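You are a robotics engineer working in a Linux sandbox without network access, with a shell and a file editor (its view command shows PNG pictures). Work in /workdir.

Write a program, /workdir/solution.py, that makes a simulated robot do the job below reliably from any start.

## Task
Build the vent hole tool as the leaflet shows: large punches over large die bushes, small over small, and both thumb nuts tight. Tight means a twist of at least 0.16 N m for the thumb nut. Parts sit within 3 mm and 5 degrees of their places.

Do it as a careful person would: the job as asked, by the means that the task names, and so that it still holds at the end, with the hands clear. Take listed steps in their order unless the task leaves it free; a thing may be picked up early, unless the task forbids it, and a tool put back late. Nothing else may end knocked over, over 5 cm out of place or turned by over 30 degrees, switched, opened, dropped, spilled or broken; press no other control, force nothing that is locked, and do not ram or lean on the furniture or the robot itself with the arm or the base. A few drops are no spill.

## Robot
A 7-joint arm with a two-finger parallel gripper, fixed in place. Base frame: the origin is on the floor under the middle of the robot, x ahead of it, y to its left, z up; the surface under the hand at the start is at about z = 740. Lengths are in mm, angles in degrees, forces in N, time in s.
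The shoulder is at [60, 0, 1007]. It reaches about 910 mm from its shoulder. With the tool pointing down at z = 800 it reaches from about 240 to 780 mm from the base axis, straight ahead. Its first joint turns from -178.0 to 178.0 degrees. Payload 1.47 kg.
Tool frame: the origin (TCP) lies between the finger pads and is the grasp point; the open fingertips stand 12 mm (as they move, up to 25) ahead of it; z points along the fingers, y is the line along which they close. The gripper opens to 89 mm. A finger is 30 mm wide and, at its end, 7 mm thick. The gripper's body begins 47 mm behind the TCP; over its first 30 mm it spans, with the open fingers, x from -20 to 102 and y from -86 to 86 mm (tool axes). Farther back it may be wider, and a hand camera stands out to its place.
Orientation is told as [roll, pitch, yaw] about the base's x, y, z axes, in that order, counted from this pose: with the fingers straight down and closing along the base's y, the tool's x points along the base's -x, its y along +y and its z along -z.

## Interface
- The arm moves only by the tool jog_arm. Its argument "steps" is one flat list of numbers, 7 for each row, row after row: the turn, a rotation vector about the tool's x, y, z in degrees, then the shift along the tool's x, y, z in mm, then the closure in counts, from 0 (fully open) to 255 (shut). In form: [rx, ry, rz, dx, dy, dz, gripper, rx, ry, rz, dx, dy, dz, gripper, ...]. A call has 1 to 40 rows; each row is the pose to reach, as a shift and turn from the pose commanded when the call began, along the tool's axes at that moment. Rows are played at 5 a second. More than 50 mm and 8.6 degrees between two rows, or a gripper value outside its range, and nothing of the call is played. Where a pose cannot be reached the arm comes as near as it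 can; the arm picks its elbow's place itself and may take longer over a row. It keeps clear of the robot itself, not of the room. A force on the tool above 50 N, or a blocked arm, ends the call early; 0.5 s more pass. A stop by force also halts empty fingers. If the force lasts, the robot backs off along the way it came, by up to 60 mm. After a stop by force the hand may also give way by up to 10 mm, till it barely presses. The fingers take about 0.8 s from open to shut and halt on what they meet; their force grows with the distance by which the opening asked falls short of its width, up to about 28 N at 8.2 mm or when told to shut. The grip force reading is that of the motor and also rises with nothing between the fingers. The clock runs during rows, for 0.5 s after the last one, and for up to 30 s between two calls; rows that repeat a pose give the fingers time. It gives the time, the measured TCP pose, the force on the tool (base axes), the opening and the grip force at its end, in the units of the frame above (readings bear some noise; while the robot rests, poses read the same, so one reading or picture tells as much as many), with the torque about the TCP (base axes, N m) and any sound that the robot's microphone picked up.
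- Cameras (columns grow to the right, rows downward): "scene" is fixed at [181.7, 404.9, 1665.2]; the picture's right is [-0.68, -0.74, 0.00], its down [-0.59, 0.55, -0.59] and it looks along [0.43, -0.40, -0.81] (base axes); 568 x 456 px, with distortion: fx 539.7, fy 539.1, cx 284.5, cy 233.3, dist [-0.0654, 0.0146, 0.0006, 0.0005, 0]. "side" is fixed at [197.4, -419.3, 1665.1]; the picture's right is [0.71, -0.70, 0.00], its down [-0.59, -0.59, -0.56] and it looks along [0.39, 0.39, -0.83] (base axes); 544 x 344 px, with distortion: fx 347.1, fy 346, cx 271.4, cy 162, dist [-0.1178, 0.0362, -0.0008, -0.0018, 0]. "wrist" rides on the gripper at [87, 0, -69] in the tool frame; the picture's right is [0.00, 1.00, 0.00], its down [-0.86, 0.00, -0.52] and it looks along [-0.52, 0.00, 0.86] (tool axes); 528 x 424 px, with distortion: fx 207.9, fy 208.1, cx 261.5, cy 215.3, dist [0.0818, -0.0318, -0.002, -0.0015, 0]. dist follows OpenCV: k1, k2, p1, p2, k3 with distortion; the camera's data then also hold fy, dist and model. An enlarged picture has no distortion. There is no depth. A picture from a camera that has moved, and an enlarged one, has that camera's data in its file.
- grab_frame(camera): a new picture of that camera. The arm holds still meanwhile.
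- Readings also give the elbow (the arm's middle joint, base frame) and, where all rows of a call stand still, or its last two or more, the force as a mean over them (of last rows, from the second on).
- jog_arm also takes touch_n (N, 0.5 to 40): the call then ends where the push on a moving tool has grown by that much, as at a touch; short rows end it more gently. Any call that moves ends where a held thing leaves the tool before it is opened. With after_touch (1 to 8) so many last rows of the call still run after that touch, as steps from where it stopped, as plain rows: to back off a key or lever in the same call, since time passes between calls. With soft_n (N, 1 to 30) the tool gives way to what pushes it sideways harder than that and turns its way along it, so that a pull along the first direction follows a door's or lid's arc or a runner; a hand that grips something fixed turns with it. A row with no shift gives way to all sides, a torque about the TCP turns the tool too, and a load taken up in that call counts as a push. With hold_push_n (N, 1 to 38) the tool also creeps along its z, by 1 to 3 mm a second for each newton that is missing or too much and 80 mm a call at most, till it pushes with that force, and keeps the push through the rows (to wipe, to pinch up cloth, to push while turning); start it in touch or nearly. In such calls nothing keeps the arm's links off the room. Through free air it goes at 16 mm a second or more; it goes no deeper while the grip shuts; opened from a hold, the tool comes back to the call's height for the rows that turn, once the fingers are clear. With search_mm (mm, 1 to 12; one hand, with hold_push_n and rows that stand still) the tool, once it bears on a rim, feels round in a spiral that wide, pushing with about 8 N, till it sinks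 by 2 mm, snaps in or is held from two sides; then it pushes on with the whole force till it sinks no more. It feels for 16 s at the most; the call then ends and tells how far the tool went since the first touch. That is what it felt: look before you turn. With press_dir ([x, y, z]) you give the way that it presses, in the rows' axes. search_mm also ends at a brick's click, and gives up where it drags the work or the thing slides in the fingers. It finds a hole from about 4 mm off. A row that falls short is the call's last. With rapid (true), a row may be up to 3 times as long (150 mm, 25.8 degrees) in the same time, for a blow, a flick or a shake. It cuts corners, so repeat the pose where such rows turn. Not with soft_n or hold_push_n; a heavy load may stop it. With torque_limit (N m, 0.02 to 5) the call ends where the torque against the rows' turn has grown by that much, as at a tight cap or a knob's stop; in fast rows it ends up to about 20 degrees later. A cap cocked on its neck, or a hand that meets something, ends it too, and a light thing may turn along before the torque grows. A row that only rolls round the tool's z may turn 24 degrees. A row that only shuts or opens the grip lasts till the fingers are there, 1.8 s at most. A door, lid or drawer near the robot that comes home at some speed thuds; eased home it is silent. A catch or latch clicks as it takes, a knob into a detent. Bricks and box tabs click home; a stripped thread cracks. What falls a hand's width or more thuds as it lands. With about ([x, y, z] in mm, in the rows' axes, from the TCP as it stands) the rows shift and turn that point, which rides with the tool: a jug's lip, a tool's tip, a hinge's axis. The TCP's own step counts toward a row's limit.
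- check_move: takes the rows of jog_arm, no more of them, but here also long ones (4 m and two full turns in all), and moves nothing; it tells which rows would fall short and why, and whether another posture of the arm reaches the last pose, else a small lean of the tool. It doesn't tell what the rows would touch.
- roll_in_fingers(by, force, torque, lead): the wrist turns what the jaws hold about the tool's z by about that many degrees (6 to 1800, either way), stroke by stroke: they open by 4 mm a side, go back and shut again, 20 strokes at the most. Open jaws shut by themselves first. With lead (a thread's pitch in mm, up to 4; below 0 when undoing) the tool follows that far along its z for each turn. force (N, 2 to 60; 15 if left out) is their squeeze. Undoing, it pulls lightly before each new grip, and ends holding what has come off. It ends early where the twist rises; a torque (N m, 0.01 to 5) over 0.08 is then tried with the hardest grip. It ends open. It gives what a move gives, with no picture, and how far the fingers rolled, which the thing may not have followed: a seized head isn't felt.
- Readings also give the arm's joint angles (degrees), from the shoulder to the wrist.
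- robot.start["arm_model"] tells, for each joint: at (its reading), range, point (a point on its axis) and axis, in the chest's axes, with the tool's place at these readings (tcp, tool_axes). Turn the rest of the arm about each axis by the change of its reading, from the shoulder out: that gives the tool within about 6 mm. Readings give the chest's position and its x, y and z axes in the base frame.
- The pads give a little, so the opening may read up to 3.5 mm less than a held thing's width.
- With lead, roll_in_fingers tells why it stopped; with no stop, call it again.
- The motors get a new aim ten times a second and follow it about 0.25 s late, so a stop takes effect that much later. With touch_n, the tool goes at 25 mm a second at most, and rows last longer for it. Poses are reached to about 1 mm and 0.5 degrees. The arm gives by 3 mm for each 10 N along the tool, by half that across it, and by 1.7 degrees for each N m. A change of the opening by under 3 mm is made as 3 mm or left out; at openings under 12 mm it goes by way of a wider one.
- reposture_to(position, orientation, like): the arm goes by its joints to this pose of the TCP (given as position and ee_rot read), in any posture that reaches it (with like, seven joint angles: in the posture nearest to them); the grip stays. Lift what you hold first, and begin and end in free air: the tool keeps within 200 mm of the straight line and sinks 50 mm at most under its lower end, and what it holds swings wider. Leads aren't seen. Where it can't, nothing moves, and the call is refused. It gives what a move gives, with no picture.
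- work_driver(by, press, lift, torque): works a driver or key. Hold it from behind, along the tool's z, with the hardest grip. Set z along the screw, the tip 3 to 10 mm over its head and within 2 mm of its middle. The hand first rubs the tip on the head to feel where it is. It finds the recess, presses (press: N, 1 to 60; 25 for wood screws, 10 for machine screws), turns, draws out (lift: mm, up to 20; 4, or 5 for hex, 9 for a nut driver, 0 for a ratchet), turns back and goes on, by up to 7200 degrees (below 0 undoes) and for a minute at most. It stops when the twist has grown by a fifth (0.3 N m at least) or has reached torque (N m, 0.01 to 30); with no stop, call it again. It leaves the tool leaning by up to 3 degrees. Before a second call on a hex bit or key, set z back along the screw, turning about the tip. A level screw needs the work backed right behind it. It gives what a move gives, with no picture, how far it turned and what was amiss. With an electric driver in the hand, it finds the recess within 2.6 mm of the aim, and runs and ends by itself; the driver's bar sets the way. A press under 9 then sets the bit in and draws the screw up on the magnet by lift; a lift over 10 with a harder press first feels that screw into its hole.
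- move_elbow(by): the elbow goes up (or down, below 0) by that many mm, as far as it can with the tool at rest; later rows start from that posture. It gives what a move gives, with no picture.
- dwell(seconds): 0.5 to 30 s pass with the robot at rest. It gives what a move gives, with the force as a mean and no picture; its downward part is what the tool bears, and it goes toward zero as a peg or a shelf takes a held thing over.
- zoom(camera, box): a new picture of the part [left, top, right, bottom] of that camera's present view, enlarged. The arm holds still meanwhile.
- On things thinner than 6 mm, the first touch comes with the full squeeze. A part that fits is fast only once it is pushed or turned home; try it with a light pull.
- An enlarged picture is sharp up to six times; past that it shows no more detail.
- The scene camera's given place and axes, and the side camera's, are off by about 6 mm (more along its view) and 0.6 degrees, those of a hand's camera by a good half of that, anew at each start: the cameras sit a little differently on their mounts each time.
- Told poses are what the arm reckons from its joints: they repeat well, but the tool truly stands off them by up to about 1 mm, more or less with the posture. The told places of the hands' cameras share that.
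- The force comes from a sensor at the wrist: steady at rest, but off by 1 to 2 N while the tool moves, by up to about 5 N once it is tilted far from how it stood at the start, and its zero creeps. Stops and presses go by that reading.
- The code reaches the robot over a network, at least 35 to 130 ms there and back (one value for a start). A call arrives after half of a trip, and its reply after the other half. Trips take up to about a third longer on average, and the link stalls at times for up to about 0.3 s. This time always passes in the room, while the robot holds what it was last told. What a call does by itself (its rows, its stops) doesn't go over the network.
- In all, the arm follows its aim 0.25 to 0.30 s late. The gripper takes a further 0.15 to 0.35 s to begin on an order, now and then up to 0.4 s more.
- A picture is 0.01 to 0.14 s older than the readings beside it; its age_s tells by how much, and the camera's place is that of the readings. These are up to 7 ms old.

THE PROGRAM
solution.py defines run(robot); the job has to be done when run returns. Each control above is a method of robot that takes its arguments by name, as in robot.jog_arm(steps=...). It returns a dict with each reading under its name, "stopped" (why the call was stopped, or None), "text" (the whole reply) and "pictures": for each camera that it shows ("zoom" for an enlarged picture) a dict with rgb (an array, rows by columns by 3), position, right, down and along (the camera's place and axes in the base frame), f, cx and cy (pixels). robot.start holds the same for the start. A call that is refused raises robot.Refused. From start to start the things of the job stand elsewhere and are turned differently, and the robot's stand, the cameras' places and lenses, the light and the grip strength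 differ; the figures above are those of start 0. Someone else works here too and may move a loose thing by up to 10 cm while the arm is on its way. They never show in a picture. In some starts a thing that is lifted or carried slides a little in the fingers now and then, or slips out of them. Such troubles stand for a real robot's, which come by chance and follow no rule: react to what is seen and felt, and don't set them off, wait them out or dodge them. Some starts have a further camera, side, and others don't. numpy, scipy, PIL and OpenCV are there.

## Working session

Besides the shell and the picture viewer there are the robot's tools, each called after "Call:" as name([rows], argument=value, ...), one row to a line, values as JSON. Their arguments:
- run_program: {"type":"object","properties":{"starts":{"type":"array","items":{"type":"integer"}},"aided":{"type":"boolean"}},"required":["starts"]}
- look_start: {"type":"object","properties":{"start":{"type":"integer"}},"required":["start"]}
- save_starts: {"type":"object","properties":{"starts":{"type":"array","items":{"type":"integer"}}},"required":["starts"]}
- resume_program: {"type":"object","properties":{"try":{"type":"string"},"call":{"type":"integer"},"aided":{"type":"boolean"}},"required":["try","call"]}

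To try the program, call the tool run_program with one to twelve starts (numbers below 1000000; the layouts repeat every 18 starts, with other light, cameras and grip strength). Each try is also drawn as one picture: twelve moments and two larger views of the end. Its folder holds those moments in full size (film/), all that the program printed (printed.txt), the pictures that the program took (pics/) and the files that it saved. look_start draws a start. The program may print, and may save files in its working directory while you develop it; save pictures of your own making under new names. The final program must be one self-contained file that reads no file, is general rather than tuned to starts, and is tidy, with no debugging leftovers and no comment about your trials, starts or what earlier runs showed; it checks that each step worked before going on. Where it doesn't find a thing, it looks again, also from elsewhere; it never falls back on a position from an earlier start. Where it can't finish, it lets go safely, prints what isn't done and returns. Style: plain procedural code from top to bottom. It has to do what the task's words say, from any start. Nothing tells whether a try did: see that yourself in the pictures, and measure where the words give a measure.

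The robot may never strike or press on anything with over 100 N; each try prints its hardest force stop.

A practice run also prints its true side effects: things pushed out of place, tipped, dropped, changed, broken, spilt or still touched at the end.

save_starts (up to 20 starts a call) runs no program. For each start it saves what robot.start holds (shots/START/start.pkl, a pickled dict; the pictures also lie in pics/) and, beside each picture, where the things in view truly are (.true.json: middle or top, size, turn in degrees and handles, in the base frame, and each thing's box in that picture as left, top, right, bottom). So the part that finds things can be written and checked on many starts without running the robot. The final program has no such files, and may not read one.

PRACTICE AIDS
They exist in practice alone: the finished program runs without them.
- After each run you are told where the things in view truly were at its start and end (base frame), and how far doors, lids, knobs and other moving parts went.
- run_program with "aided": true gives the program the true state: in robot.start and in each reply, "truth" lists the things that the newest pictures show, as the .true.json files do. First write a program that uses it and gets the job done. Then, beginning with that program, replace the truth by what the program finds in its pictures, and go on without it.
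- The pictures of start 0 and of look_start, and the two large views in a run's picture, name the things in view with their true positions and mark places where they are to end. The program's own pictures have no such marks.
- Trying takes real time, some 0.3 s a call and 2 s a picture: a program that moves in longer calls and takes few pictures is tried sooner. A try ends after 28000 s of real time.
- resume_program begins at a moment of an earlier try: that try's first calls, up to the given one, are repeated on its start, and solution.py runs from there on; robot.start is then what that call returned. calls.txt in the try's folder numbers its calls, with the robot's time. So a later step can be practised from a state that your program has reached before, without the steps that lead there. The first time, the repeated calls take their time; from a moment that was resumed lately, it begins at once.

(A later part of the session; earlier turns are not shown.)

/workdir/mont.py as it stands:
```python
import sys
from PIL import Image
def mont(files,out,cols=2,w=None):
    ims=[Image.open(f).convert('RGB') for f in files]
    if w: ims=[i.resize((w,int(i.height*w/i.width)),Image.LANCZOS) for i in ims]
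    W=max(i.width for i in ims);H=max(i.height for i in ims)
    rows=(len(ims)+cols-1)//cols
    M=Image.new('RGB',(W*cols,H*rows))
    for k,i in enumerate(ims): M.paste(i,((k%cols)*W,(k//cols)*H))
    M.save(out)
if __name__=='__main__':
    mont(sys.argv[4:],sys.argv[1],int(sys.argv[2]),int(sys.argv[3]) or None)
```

View /workdir/pics/a.png

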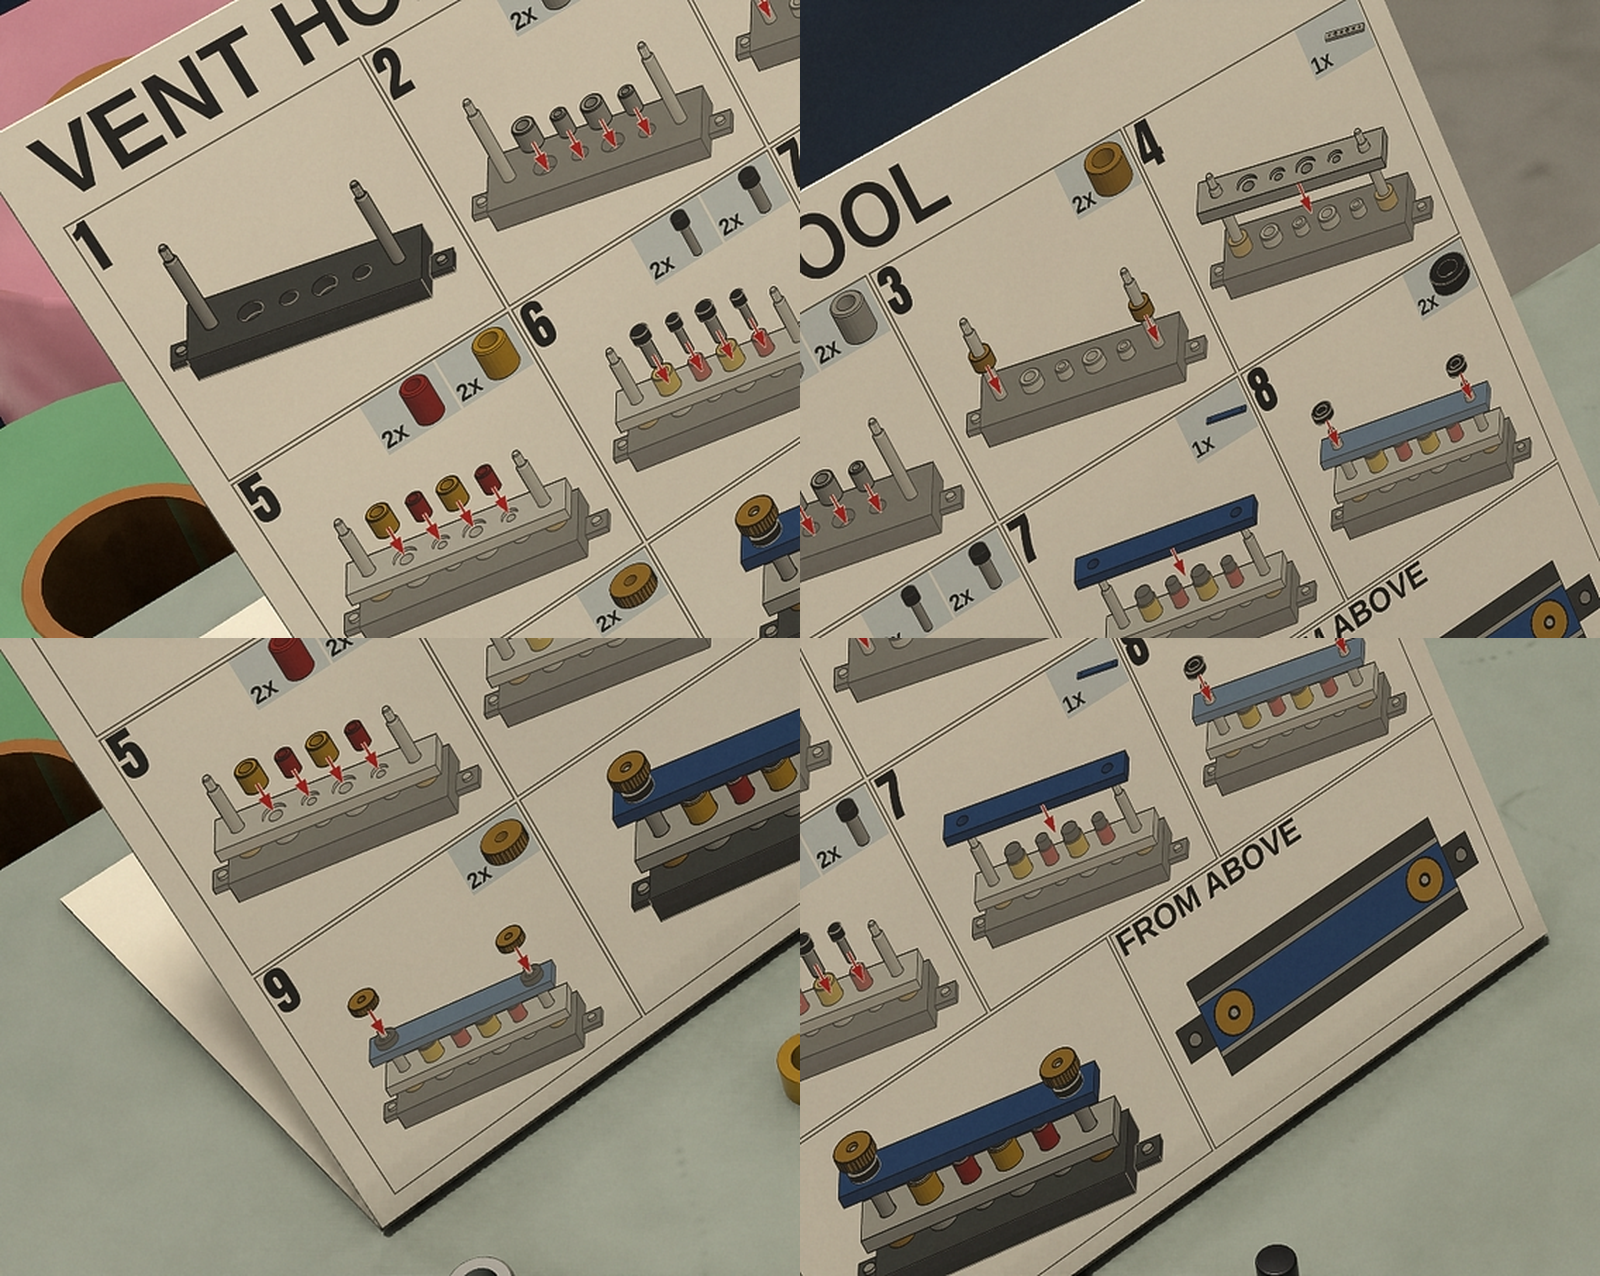

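View /workdir/pics/b.png

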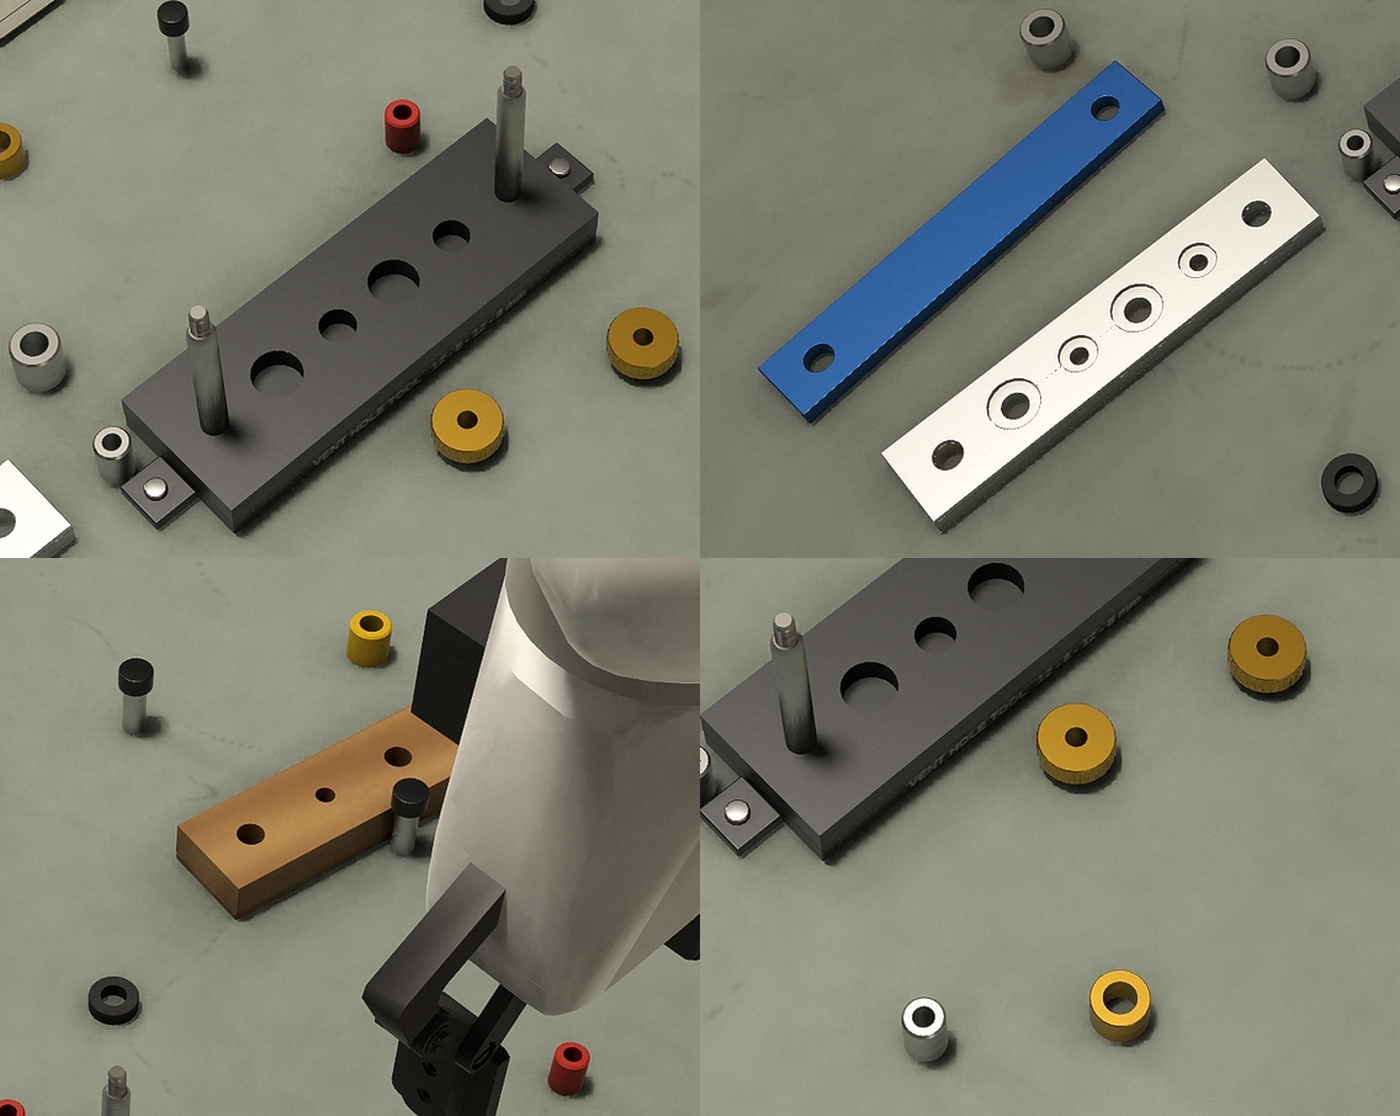

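View /workdir/pics/ov0.png

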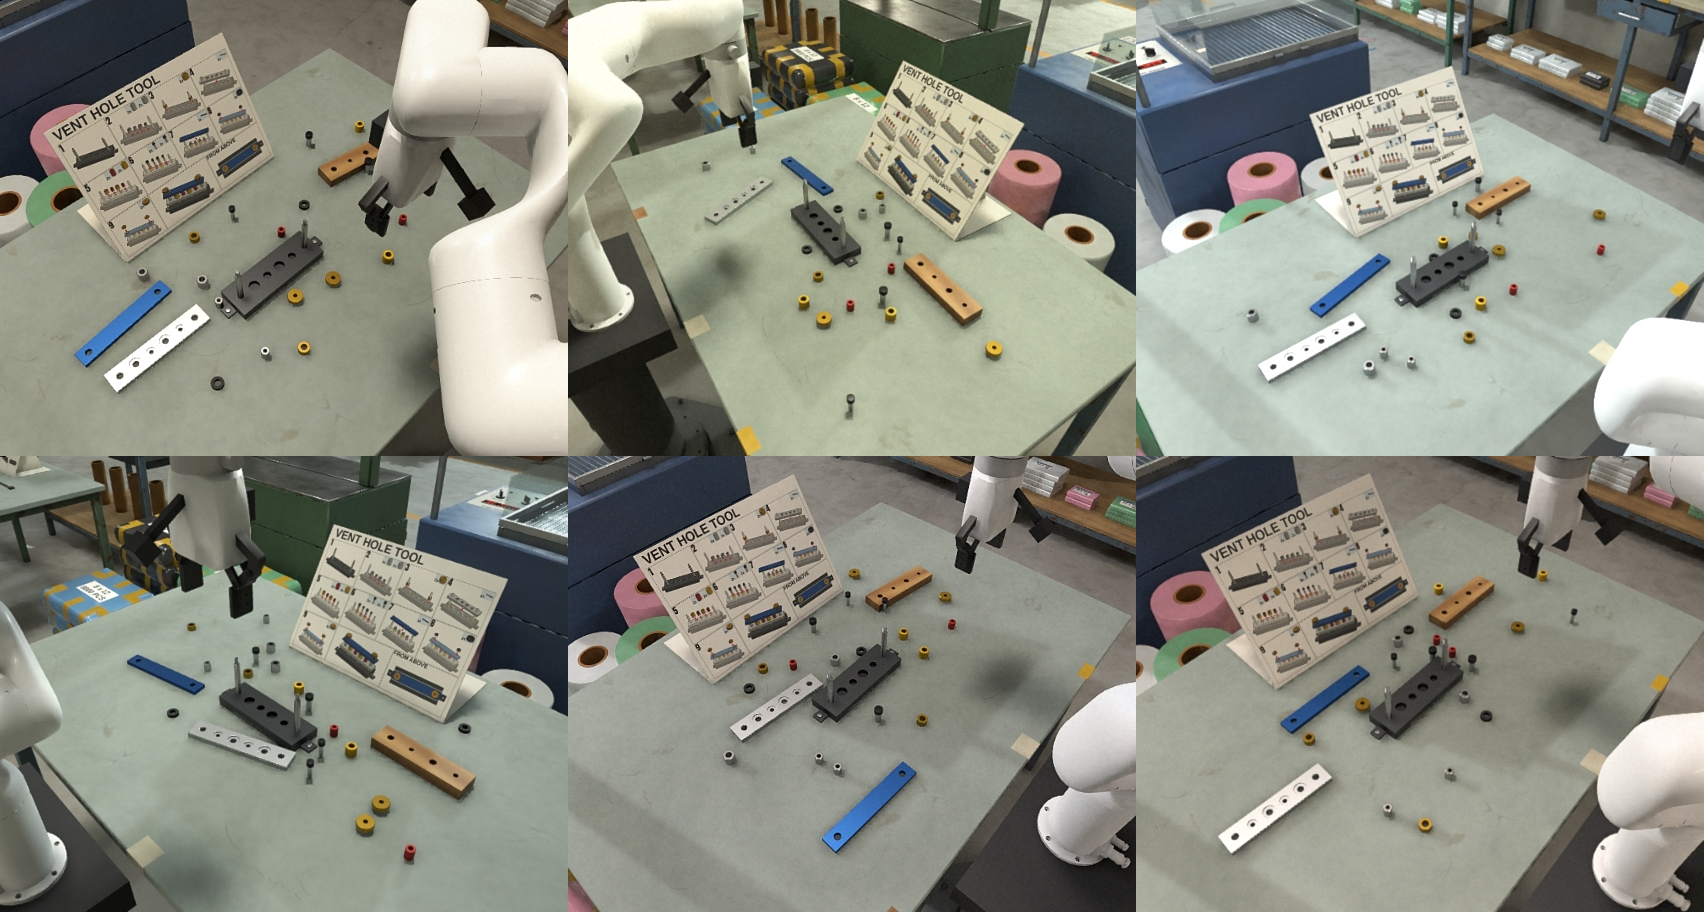

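View /workdir/pics/ov1.png

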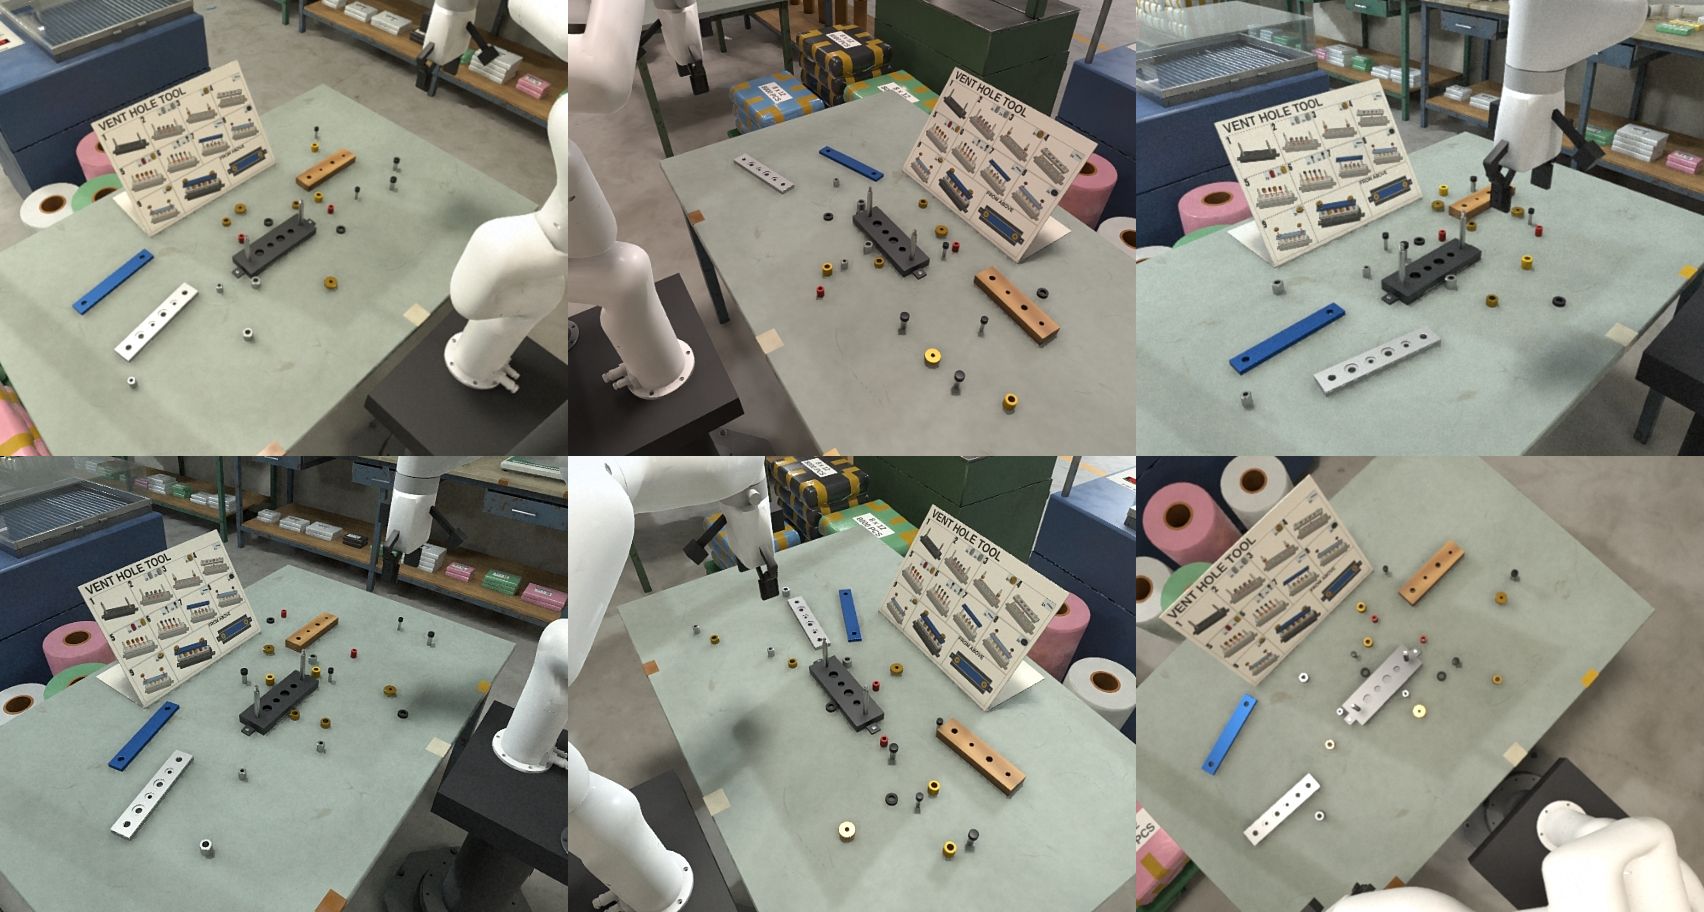

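View /workdir/pics/ov2.png

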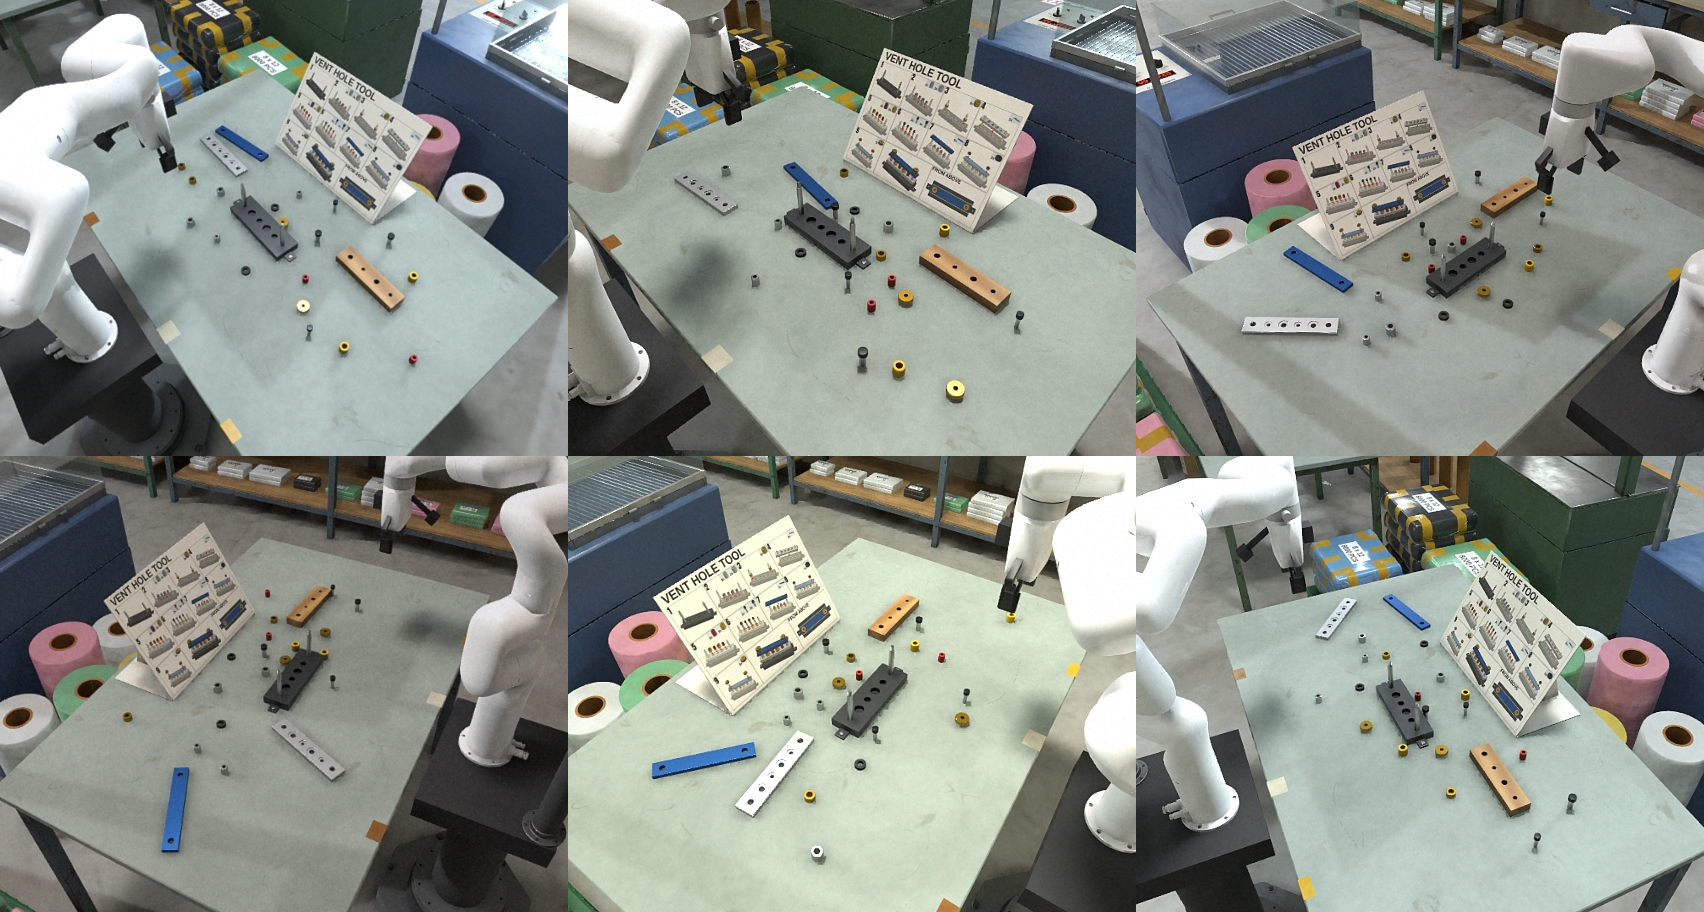

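```bash
cd /workdir && python3 - <<'EOF'
import json,pickle,numpy as np,glob
import matplotlib
EOF
python3 - <<'EOF'
import json,pickle,numpy as np,glob
np.set_printoptions(precision=1,suppress=True,linewidth=200)
for s in range(18):
    d=pickle.load(open(f'/workdir/shots/{s}/start.pkl','rb'))
    T=json.load(open(f'/workdir/shots/{s}/pics/000_scene.true.json'))['things']
    w=d['pictures']['wrist']
    print(s,d['position'],d['ee_rot'],d['chest position'],d['arm_model']['point'][0],list(d['pictures']),w['rgb'].shape,w['f'],w['position'],w['along'].round(2)*100, d['joint angles'])
    sh=np.array(d['chest position'][:2])+np.array(d['arm_model']['point'][0][:2])
    rs=[(round(float(np.hypot(*(np.array(t['centre'][:2])-sh)))),t['name']) for t in T]
    print('   n',len(T),'r',min(rs),max(rs),'z',set(t['foot_top_z'][0] for t in T),'tilt',set(t['tilt'] for t in T), set(t['name'] for t in T)-set(['large die bush','large spring sleeve','large punch','small die bush','small spring sleeve','small punch','punch guide','striker bar','brass spacer','buffer ring']))
    print('   ',[(t['name'],t['centre'][:2],t['yaw'],t['size']) for t in T if t['name'] in('punch guide','striker bar')])
EOF
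pip list 2>/dev/null
```

```text
0 [403.8, 1.3, 1115.7] [0.1, 0.2, 0.0] [-0.0, -0.0, 1007.0] [60.0, 0.0, 0.0] ['scene', 'wrist', 'side'] (424, 528, 3) 207.9 [ 316.8    1.9 1185.2] [ 51.   0. -86.] [-86.8, -55.4, 46.8, 112.8, 38.9, 107.5, 137.9]
   n 16 r (444, 'large spring sleeve') (810, 'large spring sleeve') z {740.0} tilt {0} set()
    [('punch guide', [639.0, 308.0], -90.0, [210.0, 42.0, 12.0]), ('striker bar', [726.0, 326.0], -84.0, [210.0, 34.0, 10.0])]
1 [414.1, 6.9, 1038.1] [0.0, -0.1, -0.1] [0.1, -0.1, 1007.2] [60.0, 0.0, 0.0] ['scene', 'wrist', 'side'] (424, 528, 3) 207.9 [ 326.4    6.4 1106.9] [ 52.  -0. -86.] [76.2, -49.9, -51.6, 126.0, -36.9, 90.3, -143.1]
   n 16 r (415, 'large spring sleeve') (695, 'brass spacer') z {740.0} tilt {0} set()
    [('punch guide', [443.0, 182.0], -157.0, [210.0, 42.0, 12.0]), ('striker bar', [641.0, 187.0], -85.0, [210.0, 34.0, 10.0])]
2 [296.6, -341.2, 1129.8] [0.0, 0.0, 0.0] [0.1, 0.0, 1006.8] [60.0, 0.0, 0.0] ['scene', 'wrist', 'side'] (424, 528, 3) 207.9 [ 210.3 -340.1 1199.2] [ 52.   0. -86.] [-51.5, -11.1, -3.3, 102.0, -0.6, 89.1, 125.4]
   n 16 r (426, 'small die bush') (816, 'large punch') z {740.0} tilt {0} set()
    [('punch guide', [623.0, 219.0], -93.0, [210.0, 42.0, 12.0]), ('striker bar', [714.0, 70.0], 101.0, [210.0, 34.0, 10.0])]
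3 [365.5, -126.0, 1131.9] [-0.1, 0.0, 0.1] [0.0, -0.0, 1007.1] [60.0, 0.0, 0.0] ['scene', 'wrist', 'side'] (424, 528, 3) 207.9 [ 278.5 -125.4 1201.1] [ 52.   0. -86.] [-92.5, -44.5, 41.5, 113.3, 28.2, 101.4, 125.8]
   n 16 r (403, 'buffer ring') (820, 'small die bush') z {740.0} tilt {0} set()
    [('punch guide', [471.0, -25.0], 109.0, [210.0, 42.0, 12.0]), ('striker bar', [503.0, 272.0], -79.0, [210.0, 34.0, 10.0])]
4 [431.1, -168.3, 1049.6] [0.0, 0.0, 0.0] [-0.2, -0.1, 1007.0] [60.0, 0.0, 0.0] ['scene', 'wrist', 'side'] (424, 528, 3) 207.9 [ 344.4 -167.5 1119. ] [ 52.   0. -86.] [-43.0, -14.6, 16.4, 117.9, 4.2, 76.2, 151.9]
   n 16 r (356, 'striker bar') (709, 'small punch') z {740.0} tilt {0} set()
    [('punch guide', [641.0, 158.0], -96.0, [210.0, 42.0, 12.0]), ('striker bar', [356.0, 197.0], 87.0, [210.0, 34.0, 10.0])]
5 [418.1, -198.3, 1075.9] [0.1, -0.1, -0.1] [-0.1, -0.1, 1007.0] [60.0, 0.0, 0.0] ['scene', 'wrist', 'side'] (424, 528, 3) 207.9 [ 331.1 -197.3 1145.1] [ 52.  -0. -86.] [-43.7, -13.9, 12.8, 113.2, 3.2, 80.3, 148.3]
   n 16 r (340, 'small die bush') (763, 'large spring sleeve') z {740.0} tilt {0} set()
    [('punch guide', [580.0, 298.0], 85.0, [210.0, 42.0, 12.0]), ('striker bar', [699.0, 71.0], -92.0, [210.0, 34.0, 10.0])]
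6 [438.0, -246.8, 1122.0] [0.0, 0.0, -0.1] [0.0, -0.1, 1007.0] [60.0, 0.0, 0.0] ['scene', 'wrist', 'side'] (424, 528, 3) 207.9 [ 351.  -247.5 1191.1] [ 52.  -0. -86.] [-34.2, -4.3, 1.0, 96.3, 0.1, 88.0, 146.9]
   n 16 r (435, 'buffer ring') (805, 'striker bar') z {740.0} tilt {0} set()
    [('punch guide', [574.0, 425.0], -78.0, [210.0, 42.0, 12.0]), ('striker bar', [733.0, 442.0], -81.0, [210.0, 34.0, 10.0])]
7 [325.4, 370.3, 1091.8] [0.0, 0.0, -0.1] [0.2, -0.1, 1006.9] [60.0, 0.0, 0.0] ['scene', 'wrist', 'side'] (424, 528, 3) 207.9 [ 239.7  369.9 1160.7] [ 52.  -0. -86.] [53.0, -4.3, 1.3, 101.2, 0.1, 83.1, -125.6]
   n 16 r (339, 'small spring sleeve') (733, 'striker bar') z {740.0} tilt {0} set()
    [('punch guide', [470.0, 449.0], -75.0, [210.0, 42.0, 12.0]), ('striker bar', [697.0, 363.0], 108.0, [210.0, 34.0, 10.0])]
8 [344.5, 355.9, 1024.6] [0.0, 0.0, 0.0] [-0.1, -0.0, 1007.0] [60.0, 0.0, 0.0] ['scene', 'wrist', 'side'] (424, 528, 3) 207.9 [ 258.9  355.8 1093.7] [ 51.  -0. -86.] [51.1, -4.3, 0.3, 112.3, 0.0, 72.1, -128.6]
   n 16 r (412, 'large spring sleeve') (869, 'small die bush') z {740.0} tilt {0} set()
    [('punch guide', [456.0, 534.0], -102.0, [210.0, 42.0, 12.0]), ('striker bar', [602.0, 605.0], -90.0, [210.0, 34.0, 10.0])]
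9 [393.7, 37.9, 1073.5] [0.0, -0.1, -0.1] [-0.0, 0.1, 1007.1] [60.0, 0.0, 0.0] ['scene', 'wrist', 'side'] (424, 528, 3) 207.9 [ 306.1   38.4 1142.9] [ 52.  -0. -86.] [75.7, -47.5, -44.8, 123.4, -31.4, 93.6, -140.4]
   n 16 r (414, 'large punch') (810, 'striker bar') z {740.0} tilt {0} set()
    [('punch guide', [589.0, 553.0], -76.0, [210.0, 42.0, 12.0]), ('striker bar', [725.0, 462.0], -76.0, [210.0, 34.0, 10.0])]
10 [425.4, 262.3, 1073.5] [0.0, 0.0, 0.0] [-0.1, 0.0, 1007.0] [60.0, 0.0, 0.0] ['scene', 'wrist', 'side'] (424, 528, 3) 207.9 [ 338.4  261.2 1142.8] [ 52.  -0. -86.] [35.2, -5.7, 0.4, 105.8, 0.0, 80.0, -144.4]
   n 16 r (442, 'buffer ring') (820, 'large die bush') z {740.0} tilt {0} set()
    [('punch guide', [609.0, 465.0], -98.0, [210.0, 42.0, 12.0]), ('striker bar', [718.0, 434.0], -114.0, [210.0, 34.0, 10.0])]
11 [340.8, 391.3, 1072.7] [0.0, 0.0, 0.0] [0.1, 0.1, 1007.0] [60.0, 0.0, 0.0] ['scene', 'wrist', 'side'] (424, 528, 3) 207.9 [ 254.3  390.3 1141.9] [ 52.  -0. -86.] [52.3, 0.5, 2.0, 99.0, 0.0, 80.6, -125.6]
   n 16 r (472, 'large punch') (839, 'striker bar') z {740.0} tilt {0} set()
    [('punch guide', [576.0, 432.0], 86.0, [210.0, 42.0, 12.0]), ('striker bar', [799.0, 397.0], -75.0, [210.0, 34.0, 10.0])]
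12 [376.5, 101.7, 1053.9] [0.0, 0.1, -0.1] [0.1, -0.1, 1007.0] [60.0, 0.0, 0.0] ['scene', 'wrist', 'side'] (424, 528, 3) 207.9 [ 290.9  101.7 1123.2] [ 52.  -0. -86.] [67.5, -37.9, -36.3, 128.5, -21.4, 84.2, -140.1]
   n 16 r (381, 'large die bush') (783, 'large spring sleeve') z {740.0} tilt {0} set()
    [('punch guide', [634.0, 308.0], -91.0, [210.0, 42.0, 12.0]), ('striker bar', [709.0, 315.0], -81.0, [210.0, 34.0, 10.0])]
13 [433.6, 136.5, 1057.0] [0.0, 0.0, -0.1] [-0.0, -0.1, 1006.8] [60.0, 0.0, 0.0] ['scene', 'wrist', 'side'] (424, 528, 3) 207.9 [ 347.5  136.8 1126.2] [ 52.  -0. -86.] [88.7, -31.4, -53.5, 117.2, -25.0, 83.4, -137.3]
   n 16 r (306, 'small die bush') (728, 'small punch') z {740.0} tilt {0} set()
    [('punch guide', [453.0, 330.0], -86.0, [210.0, 42.0, 12.0]), ('striker bar', [659.0, 173.0], -100.0, [210.0, 34.0, 10.0])]
14 [389.2, 41.4, 1081.8] [0.0, 0.0, 0.0] [-0.0, -0.1, 1006.9] [60.0, 0.0, 0.0] ['scene', 'wrist', 'side'] (424, 528, 3) 207.9 [ 302.2   42.5 1151.1] [ 52.  -0. -86.] [75.9, -47.5, -43.7, 122.6, -30.8, 94.9, -139.8]
   n 16 r (397, 'large spring sleeve') (835, 'striker bar') z {740.0} tilt {0} set()
    [('punch guide', [697.0, 520.0], 46.0, [210.0, 42.0, 12.0]), ('striker bar', [808.0, 370.0], -171.0, [210.0, 34.0, 10.0])]
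15 [435.0, -309.6, 1029.2] [0.0, 0.0, 0.0] [0.1, -0.0, 1007.0] [60.0, 0.0, 0.0] ['scene', 'wrist', 'side'] (424, 528, 3) 207.9 [ 349.  -309.1 1098.4] [ 52.   0. -86.] [-36.3, 1.5, -3.3, 105.0, 0.1, 73.5, 140.4]
   n 16 r (401, 'small punch') (863, 'brass spacer') z {740.0} tilt {0} set()
    [('punch guide', [428.0, 197.0], 157.0, [210.0, 42.0, 12.0]), ('striker bar', [606.0, 470.0], -62.0, [210.0, 34.0, 10.0])]
16 [383.7, -113.6, 1063.8] [0.0, 0.0, 0.0] [-0.1, -0.0, 1007.0] [60.0, 0.0, 0.0] ['scene', 'wrist', 'side'] (424, 528, 3) 207.9 [ 296.8 -112.8 1133.1] [ 52.  -0. -86.] [-102.4, -58.0, 49.4, 122.5, 40.9, 100.4, 118.2]
   n 16 r (389, 'small punch') (816, 'striker bar') z {740.0} tilt {0} set()
    [('punch guide', [662.0, 269.0], -86.0, [210.0, 42.0, 12.0]), ('striker bar', [805.0, 332.0], 49.0, [210.0, 34.0, 10.0])]
17 [369.4, 261.5, 1098.3] [0.0, 0.0, 0.0] [-0.0, 0.0, 1007.0] [60.0, 0.0, 0.0] ['scene', 'wrist', 'side'] (424, 528, 3) 207.9 [ 282.8  260.7 1167.4] [ 52.  -0. -86.] [42.6, -13.9, -2.0, 110.0, -0.5, 84.0, -139.3]
   n 16 r (391, 'small die bush') (848, 'striker bar') z {740.0} tilt {0} set()
    [('punch guide', [531.0, 562.0], -133.0, [210.0, 42.0, 12.0]), ('striker bar', [738.0, 509.0], 102.0, [210.0, 34.0, 10.0])]Traceback (most recent call last):
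  File "<stdin>", line 2, in <module>
ModuleNotFoundError: No module named 'matplotlib'
```

```bash
cd /workdir
cat > solution.py <<'EOF'
import os, time, pickle
import numpy as np
from scipy.spatial.transform import Rotation as Rot
DOWN = np.diag([-1., 1., -1.])
def pose_of(r):
    return np.array(r["position"], float), Rot.from_euler("xyz", r["ee_rot"], degrees=True).as_matrix() @ DOWN
def tool(yaw, tilt=0):
    # camera side points along yaw; tilt>0: fingers lean toward the camera side
    c, s = np.cos(np.radians(yaw)), np.sin(np.radians(yaw))
    R = np.array([[c, s, 0], [s, -c, 0], [0, 0, -1.]])
    return R @ Rot.from_euler("y", tilt, degrees=True).as_matrix()
def euler(R):
    return Rot.from_matrix(R @ DOWN.T).as_euler("xyz", degrees=True).tolist()
S = {}
LOG = []
def goto(robot, p, R, grip, step=40, **kw):
    p0, R0 = pose_of(S["r"])
    d = R0.T @ (np.array(p, float) - p0)
    w = Rot.from_matrix(R0.T @ R).as_rotvec(degrees=True)
    n = max(1, int(np.ceil(max(np.linalg.norm(d) / step, np.linalg.norm(w) / 8))))
    rows = []
    for k in range(1, n + 1):
        rows += [*(w * k / n), *(d * k / n), grip]
    t = time.time()
    S["r"] = r = robot.jog_arm(steps=[float(v) for v in rows], **kw)
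    p1, R1 = pose_of(r)
    print("goto", np.round(p, 1), "err", np.round(p1 - p, 2), np.round(Rot.from_matrix(R.T @ R1).as_rotvec(degrees=True), 2), r["joint angles"], r["stopped"], list(r.get("pictures", {})), "real", round(time.time() - t, 2), r["time"])
    return r
def snap(robot, box=None, cam="wrist"):
    t = time.time()
    r = robot.zoom(camera=cam, box=box) if box else robot.grab_frame(camera=cam)
    p = list(r["pictures"].values())[0]
    LOG.append(dict(pic=p, r={k: v for k, v in S["r"].items() if k != "pictures"}))
    print("   snap", list(r), round(time.time() - t, 2))
def run(robot):
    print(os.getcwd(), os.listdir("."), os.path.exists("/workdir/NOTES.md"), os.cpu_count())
    S["r"] = robot.start
    t = time.time()
    S["r"] = r = robot.reposture_to(position=[500, 30, 1000], orientation=euler(tool(0, 0)), like=[0, 0, 0, 100, 0, 90, 0])
    print(r["text"], time.time() - t)
    snap(robot)
    r = goto(robot, [560, 30, 1000], tool(0, 31), 0)
    print(r["text"])
    snap(robot)
    snap(robot, [132, 106, 396, 318])
    for yaw in (0, 90, -90):
        for k in range(2):
            goto(robot, [610, 30, 880], tool(yaw, 0), 0)
        snap(robot)
        snap(robot, [176, 141, 352, 283])
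    for g in (128, 200, 255):
        r = goto(robot, [610, 30, 880], tool(-90, 0), g)
        r = goto(robot, [610, 30, 880], tool(-90, 0), g)
        print(r["text"])
        snap(robot)
    pickle.dump(LOG, open("log.pkl", "wb"))
EOF
```

```text
(no output)
```

Call:
run_program(starts=[0])

```text
start 0: the program ran to its end; ended at 25 s after 26 calls; force stops 0; side effects: none; picture: runs/003_start0/film.png
truly, at the start (base frame, mm): large die bush middle [786.0, 241.0, 751.0], turned 44.0 degrees; large spring sleeve middle [774.0, -383.0, 751.0], turned 3.0 degrees; large punch middle [821.0, -256.0, 760.0], turned 44.0 degrees; small die bush middle [632.0, 170.0, 751.0], turned -53.0 degrees; small spring sleeve middle [673.0, -30.0, 751.0], turned -71.0 degrees; small punch middle [775.0, 17.0, 760.0], turned -143.0 degrees; large die bush middle [691.0, 165.0, 751.0], turned -173.0 degrees; large spring sleeve middle [480.0, -144.0, 751.0], turned 90.0 degrees; large punch middle [670.0, -294.0, 760.0], turned -79.0 degrees; small die bush middle [496.0, 174.0, 751.0], turned -178.0 degrees; small spring sleeve middle [520.0, -239.0, 751.0], turned 44.0 degrees; small punch middle [510.0, -421.0, 760.0], turned 151.0 degrees; punch guide middle [639.0, 308.0, 746.0], turned -90.0 degrees; striker bar middle [726.0, 326.0, 745.0], turned -84.0 degrees; brass spacer middle [790.0, 110.0, 747.0], turned 129.0 degrees; buffer ring middle [696.0, -119.0, 744.0], turned -151.0 degrees
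truly, at the end (base frame, mm): large die bush middle [786.0, 241.0, 751.0], turned 44.0 degrees; large spring sleeve middle [774.0, -383.0, 751.0], turned 3.0 degrees; large punch middle [821.0, -256.0, 760.0], turned 44.0 degrees; small die bush middle [632.0, 170.0, 751.0], turned -53.0 degrees; small spring sleeve middle [673.0, -30.0, 751.0], turned -71.0 degrees; small punch middle [775.0, 17.0, 760.0], turned -143.0 degrees; large die bush middle [691.0, 165.0, 751.0], turned -173.0 degrees; large spring sleeve middle [480.0, -144.0, 751.0], turned 90.0 degrees; large punch middle [670.0, -294.0, 760.0], turned -79.0 degrees; small die bush middle [496.0, 174.0, 751.0], turned -178.0 degrees; small spring sleeve middle [520.0, -239.0, 751.0], turned 44.0 degrees; small punch middle [510.0, -421.0, 760.0], turned 151.0 degrees; punch guide middle [639.0, 308.0, 746.0], turned -90.0 degrees; striker bar middle [726.0, 326.0, 745.0], turned -84.0 degrees; brass spacer middle [790.0, 110.0, 747.0], turned 129.0 degrees; buffer ring middle [696.0, -119.0, 744.0], turned -151.0 degrees
[] real 1.39 19.5
goto [610  30 880] err [-0.1 -0.1 -0.8] [ 0.14 -0.05 48.7 ] [-52.9, 92.2, 109.0, 99.2, -89.3, 109.1, -175.2] None [] real 0.85 20.3
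time: 20.3
position: [609.9, 29.9, 879.2]
ee_rot: [-0.1, -0.1, 41.3]
ft_force: [0.3, 0.3, -0.1]
wrist_torque: [-0.04, 0.04, 0.0]
finger_gap: 44.1
gripper_force: 0.0
joint angles: [-52.9, 92.2, 109.0, 99.2, -89.3, 109.1, -175.2]
elbow: [277.0, -203.8, 1013.0]
out of reach, approached as far as the arm can: row 1 (row 1: joint 7 at its end (1 is at the shoulder); short by 0.0 mm and 7.0 degrees)
joints allow a turn about the tool's z of: [350.0, 0.0]
chest position: [-0.0, -0.0, 1007.0]
chest axes: [[1.0, 0.0, 0.0], [0.0, 1.0, 0.0], [0.0, 0.0, 1.0]]
   snap ['stopped', 'text', 'taken', 'pictures'] 1.01
goto [610  30 880] err [-0.1 -0.1 -0.8] [ 0.14 -0.05 48.7 ] [-52.9, 92.2, 109.0, 99.2, -89.3, 109.1, -175.2] None [] real 1.12 21.7
goto [610  30 880] err [-0.1 -0.1 -0.8] [ 0.14 -0.05 48.7 ] [-52.9, 92.2, 109.0, 99.2, -89.3, 109.1, -175.2] None [] real 1.31 22.5
time: 22.5
position: [609.9, 29.9, 879.2]
ee_rot: [-0.1, -0.1, 41.3]
ft_force: [0.4, 0.4, 0.3]
wrist_torque: [-0.05, 0.05, 0.0]
finger_gap: 19.2
gripper_force: 0.0
joint angles: [-52.9, 92.2, 109.0, 99.2, -89.3, 109.1, -175.2]
elbow: [277.0, -203.8, 1013.0]
out of reach, approached as far as the arm can: row 1 (row 1: joint 7 at its end (1 is at the shoulder); short by 0.0 mm and 7.0 degrees)
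joints allow a turn about the tool's z of: [350.0, 0.0]
chest position: [-0.0, -0.0, 1007.0]
chest axes: [[1.0, 0.0, 0.0], [0.0, 1.0, 0.0], [0.0, 0.0, 1.0]]
   snap ['stopped', 'text', 'taken', 'pictures'] 0.96
goto [610  30 880] err [-0.1 -0.1 -0.8] [ 0.14 -0.05 48.7 ] [-52.9, 92.2, 109.0, 99.2, -89.3, 109.1, -175.2] None [] real 1.07 23.9
goto [610  30 880] err [-0.1 -0.1 -0.8] [ 0.14 -0.05 48.7 ] [-52.9, 92.2, 109.0, 99.2, -89.3, 109.1, -175.2] None [] real 0.92 24.7
time: 24.7
position: [609.9, 29.9, 879.2]
ee_rot: [-0.1, -0.1, 41.3]
ft_force: [0.2, 0.3, 0.1]
wrist_torque: [-0.03, 0.03, 0.0]
finger_gap: 0.0
gripper_force: 21.7
joint angles: [-52.9, 92.2, 109.0, 99.2, -89.3, 109.1, -175.2]
elbow: [277.0, -203.8, 1013.0]
out of reach, approached as far as the arm can: row 1 (row 1: joint 7 at its end (1 is at the shoulder); short by 0.0 mm and 7.0 degrees)
joints allow a turn about the tool's z of: [350.0, 0.0]
chest position: [-0.0, -0.0, 1007.0]
chest axes: [[1.0, 0.0, 0.0], [0.0, 1.0, 0.0], [0.0, 0.0, 1.0]]
   snap ['stopped', 'text', 'taken', 'pictures'] 1.12
```

```bash
cd /workdir && head -60 runs/003_start0/printed.txt; ls runs/003_start0 runs/003_start0/pics | head -40
```

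```text
/workdir/runs/003_start0 ['.link', 'solution.py', 'printed.txt', 'pics'] True 2
time: 3.4
position: [500.0, 30.0, 1000.3]
ee_rot: [-0.1, -0.1, 179.9]
ft_force: [-0.2, 0.4, 0.2]
wrist_torque: [-0.06, -0.02, 0.0]
finger_gap: 88.9
gripper_force: 0.0
joint angles: [1.5, -6.5, 2.2, 118.6, 0.3, 68.0, 3.7]
elbow: [78.9, 3.0, 1304.1]
chest position: [-0.0, -0.0, 1007.0]
chest axes: [[1.0, 0.0, 0.0], [0.0, 1.0, 0.0], [0.0, 0.0, 1.0]] 3.3366289138793945
   snap ['stopped', 'text', 'taken', 'pictures'] 1.19
goto [ 560   30 1000] err [-0.4  0.1  0.3] [-0.1 -0.1 -0. ] [0.6, -13.5, 3.2, 138.1, -3.3, 24.6, 6.6] None [] real 1.31 4.9
time: 4.9
position: [559.6, 30.1, 1000.3]
ee_rot: [0.1, 30.9, -180.0]
ft_force: [0.1, -0.1, 0.5]
wrist_torque: [0.01, 0.05, 0.0]
finger_gap: 88.9
gripper_force: 0.1
joint angles: [0.6, -13.5, 3.2, 138.1, -3.3, 24.6, 6.6]
elbow: [42.9, 3.0, 1304.1]
joints allow a turn about the tool's z of: [220.0, -220.0]
chest position: [-0.0, -0.0, 1007.0]
chest axes: [[1.0, 0.0, 0.0], [0.0, 1.0, 0.0], [0.0, 0.0, 1.0]]
   snap ['stopped', 'text', 'taken', 'pictures'] 1.06
   snap ['stopped', 'text', '2.04 times; it has an f, cx and cy of its own', 'pictures'] 0.75
goto [610  30 880] err [ 0.7  0.1 -0.1] [0.1 0.3 0.1] [0.6, 20.3, 2.8, 105.5, -1.1, 53.9, 3.9] None [] real 1.16 6.4
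goto [610  30 880] err [ 0.  -0.2  0.2] [-0.3  0.  -0.5] [0.7, 20.5, 2.8, 105.1, -1.6, 54.5, 3.8] None [] real 1.49 7.2
   snap ['stopped', 'text', 'taken', 'pictures'] 0.86
   snap ['stopped', 'text', '3.02 times; it has an f, cx and cy of its own', 'pictures'] 0.73
goto [610  30 880] err [-0.2  0.   0.1] [0.3 0.  0.3] [-10.7, 21.2, 15.5, 104.9, -6.7, 55.0, -82.0] None [] real 2.64 10.3
goto [610  30 880] err [0.  0.3 0. ] [-0.1  0.4 -0.1] [-11.0, 21.0, 15.7, 105.3, -6.4, 54.5, -82.7] None [] real 0.79 11.1
   snap ['stopped', 'text', 'taken', 'pictures'] 1.08
   snap ['stopped', 'text', '3.02 times; it has an f, cx and cy of its own', 'pictures'] 0.73
goto [610  30 880] err [-0.2  1.4 -0.7] [9.00e-02 4.00e-02 4.87e+01] [-52.7, 92.2, 109.0, 99.2, -89.3, 109.1, -175.0] None [] real 5.37 16.3
goto [610  30 880] err [-0.1 -0.1 -0.8] [ 0.14 -0.05 48.7 ] [-52.9, 92.2, 109.0, 99.2, -89.3, 109.1, -175.2] None [] real 2.2 17.9
   snap ['stopped', 'text', 'taken', 'pictures'] 1.35
   snap ['stopped', 'text', '3.02 times; it has an f, cx and cy of its own', 'pictures'] 0.79
goto [610  30 880] err [-0.1 -0.1 -0.8] [ 0.14 -0.05 48.7 ] [-52.9, 92.2, 109.0, 99.2, -89.3, 109.1, -175.2] None [] real 1.39 19.5
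goto [610  30 880] err [-0.1 -0.1 -0.8] [ 0.14 -0.05 48.7 ] [-52.9, 92.2, 109.0, 99.2, -89.3, 109.1, -175.2] None [] real 0.85 20.3
time: 20.3
position: [609.9, 29.9, 879.2]
ee_rot: [-0.1, -0.1, 41.3]
ft_force: [0.3, 0.3, -0.1]
wrist_torque: [-0.04, 0.04, 0.0]
finger_gap: 44.1
gripper_force: 0.0
joint angles: [-52.9, 92.2, 109.0, 99.2, -89.3, 109.1, -175.2]
elbow: [277.0, -203.8, 1013.0]
out of reach, approached as far as the arm can: row 1 (row 1: joint 7 at its end (1 is at the shoulder); short by 0.0 mm and 7.0 degrees)
joints allow a turn about the tool's z of: [350.0, 0.0]
chest position: [-0.0, -0.0, 1007.0]
chest axes: [[1.0, 0.0, 0.0], [0.0, 1.0, 0.0], [0.0, 0.0, 1.0]]
   snap ['stopped', 'text', 'taken', 'pictures'] 1.01
goto [610  30 880] err [-0.1 -0.1 -0.8] [ 0.14 -0.05 48.7 ] [-52.9, 92.2, 109.0, 99.2, -89.3, 109.1, -175.2] None [] real 1.12 21.7
goto [610  30 880] err [-0.1 -0.1 -0.8] [ 0.14 -0.05 48.7 ] [-52.9, 92.2, 109.0, 99.2, -89.3, 109.1, -175.2] None [] real 1.31 22.5
time: 22.5
position: [609.9, 29.9, 879.2]
runs/003_start0:
calls.txt
film
film.png
log.pkl
pics
printed.txt
solution.py

runs/003_start0/pics:
000_scene.json
000_scene.png
000_side.json
000_side.png
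000_wrist.json
000_wrist.png
002_wrist.json
002_wrist.png
004_wrist.json
004_wrist.png
005_zoom.json
005_zoom.png
009_wrist.json
009_wrist.png
010_zoom.json
010_zoom.png
013_wrist.json
013_wrist.png
014_zoom.json
014_zoom.png
018_wrist.json
018_wrist.png
019_zoom.json
019_zoom.png
022_wrist.json
022_wrist.png
026_wrist.json
026_wrist.png
029_wrist.json
029_wrist.png
```

```bash
cd /workdir && P=runs/003_start0/pics; python3 mont.py pics/a.png 3 0 $P/002_wrist.png $P/004_wrist.png $P/005_zoom.png $P/009_wrist.png $P/010_zoom.png $P/013_wrist.png $P/014_zoom.png $P/026_wrist.png $P/029_wrist.png
```

```text
(no output)
```

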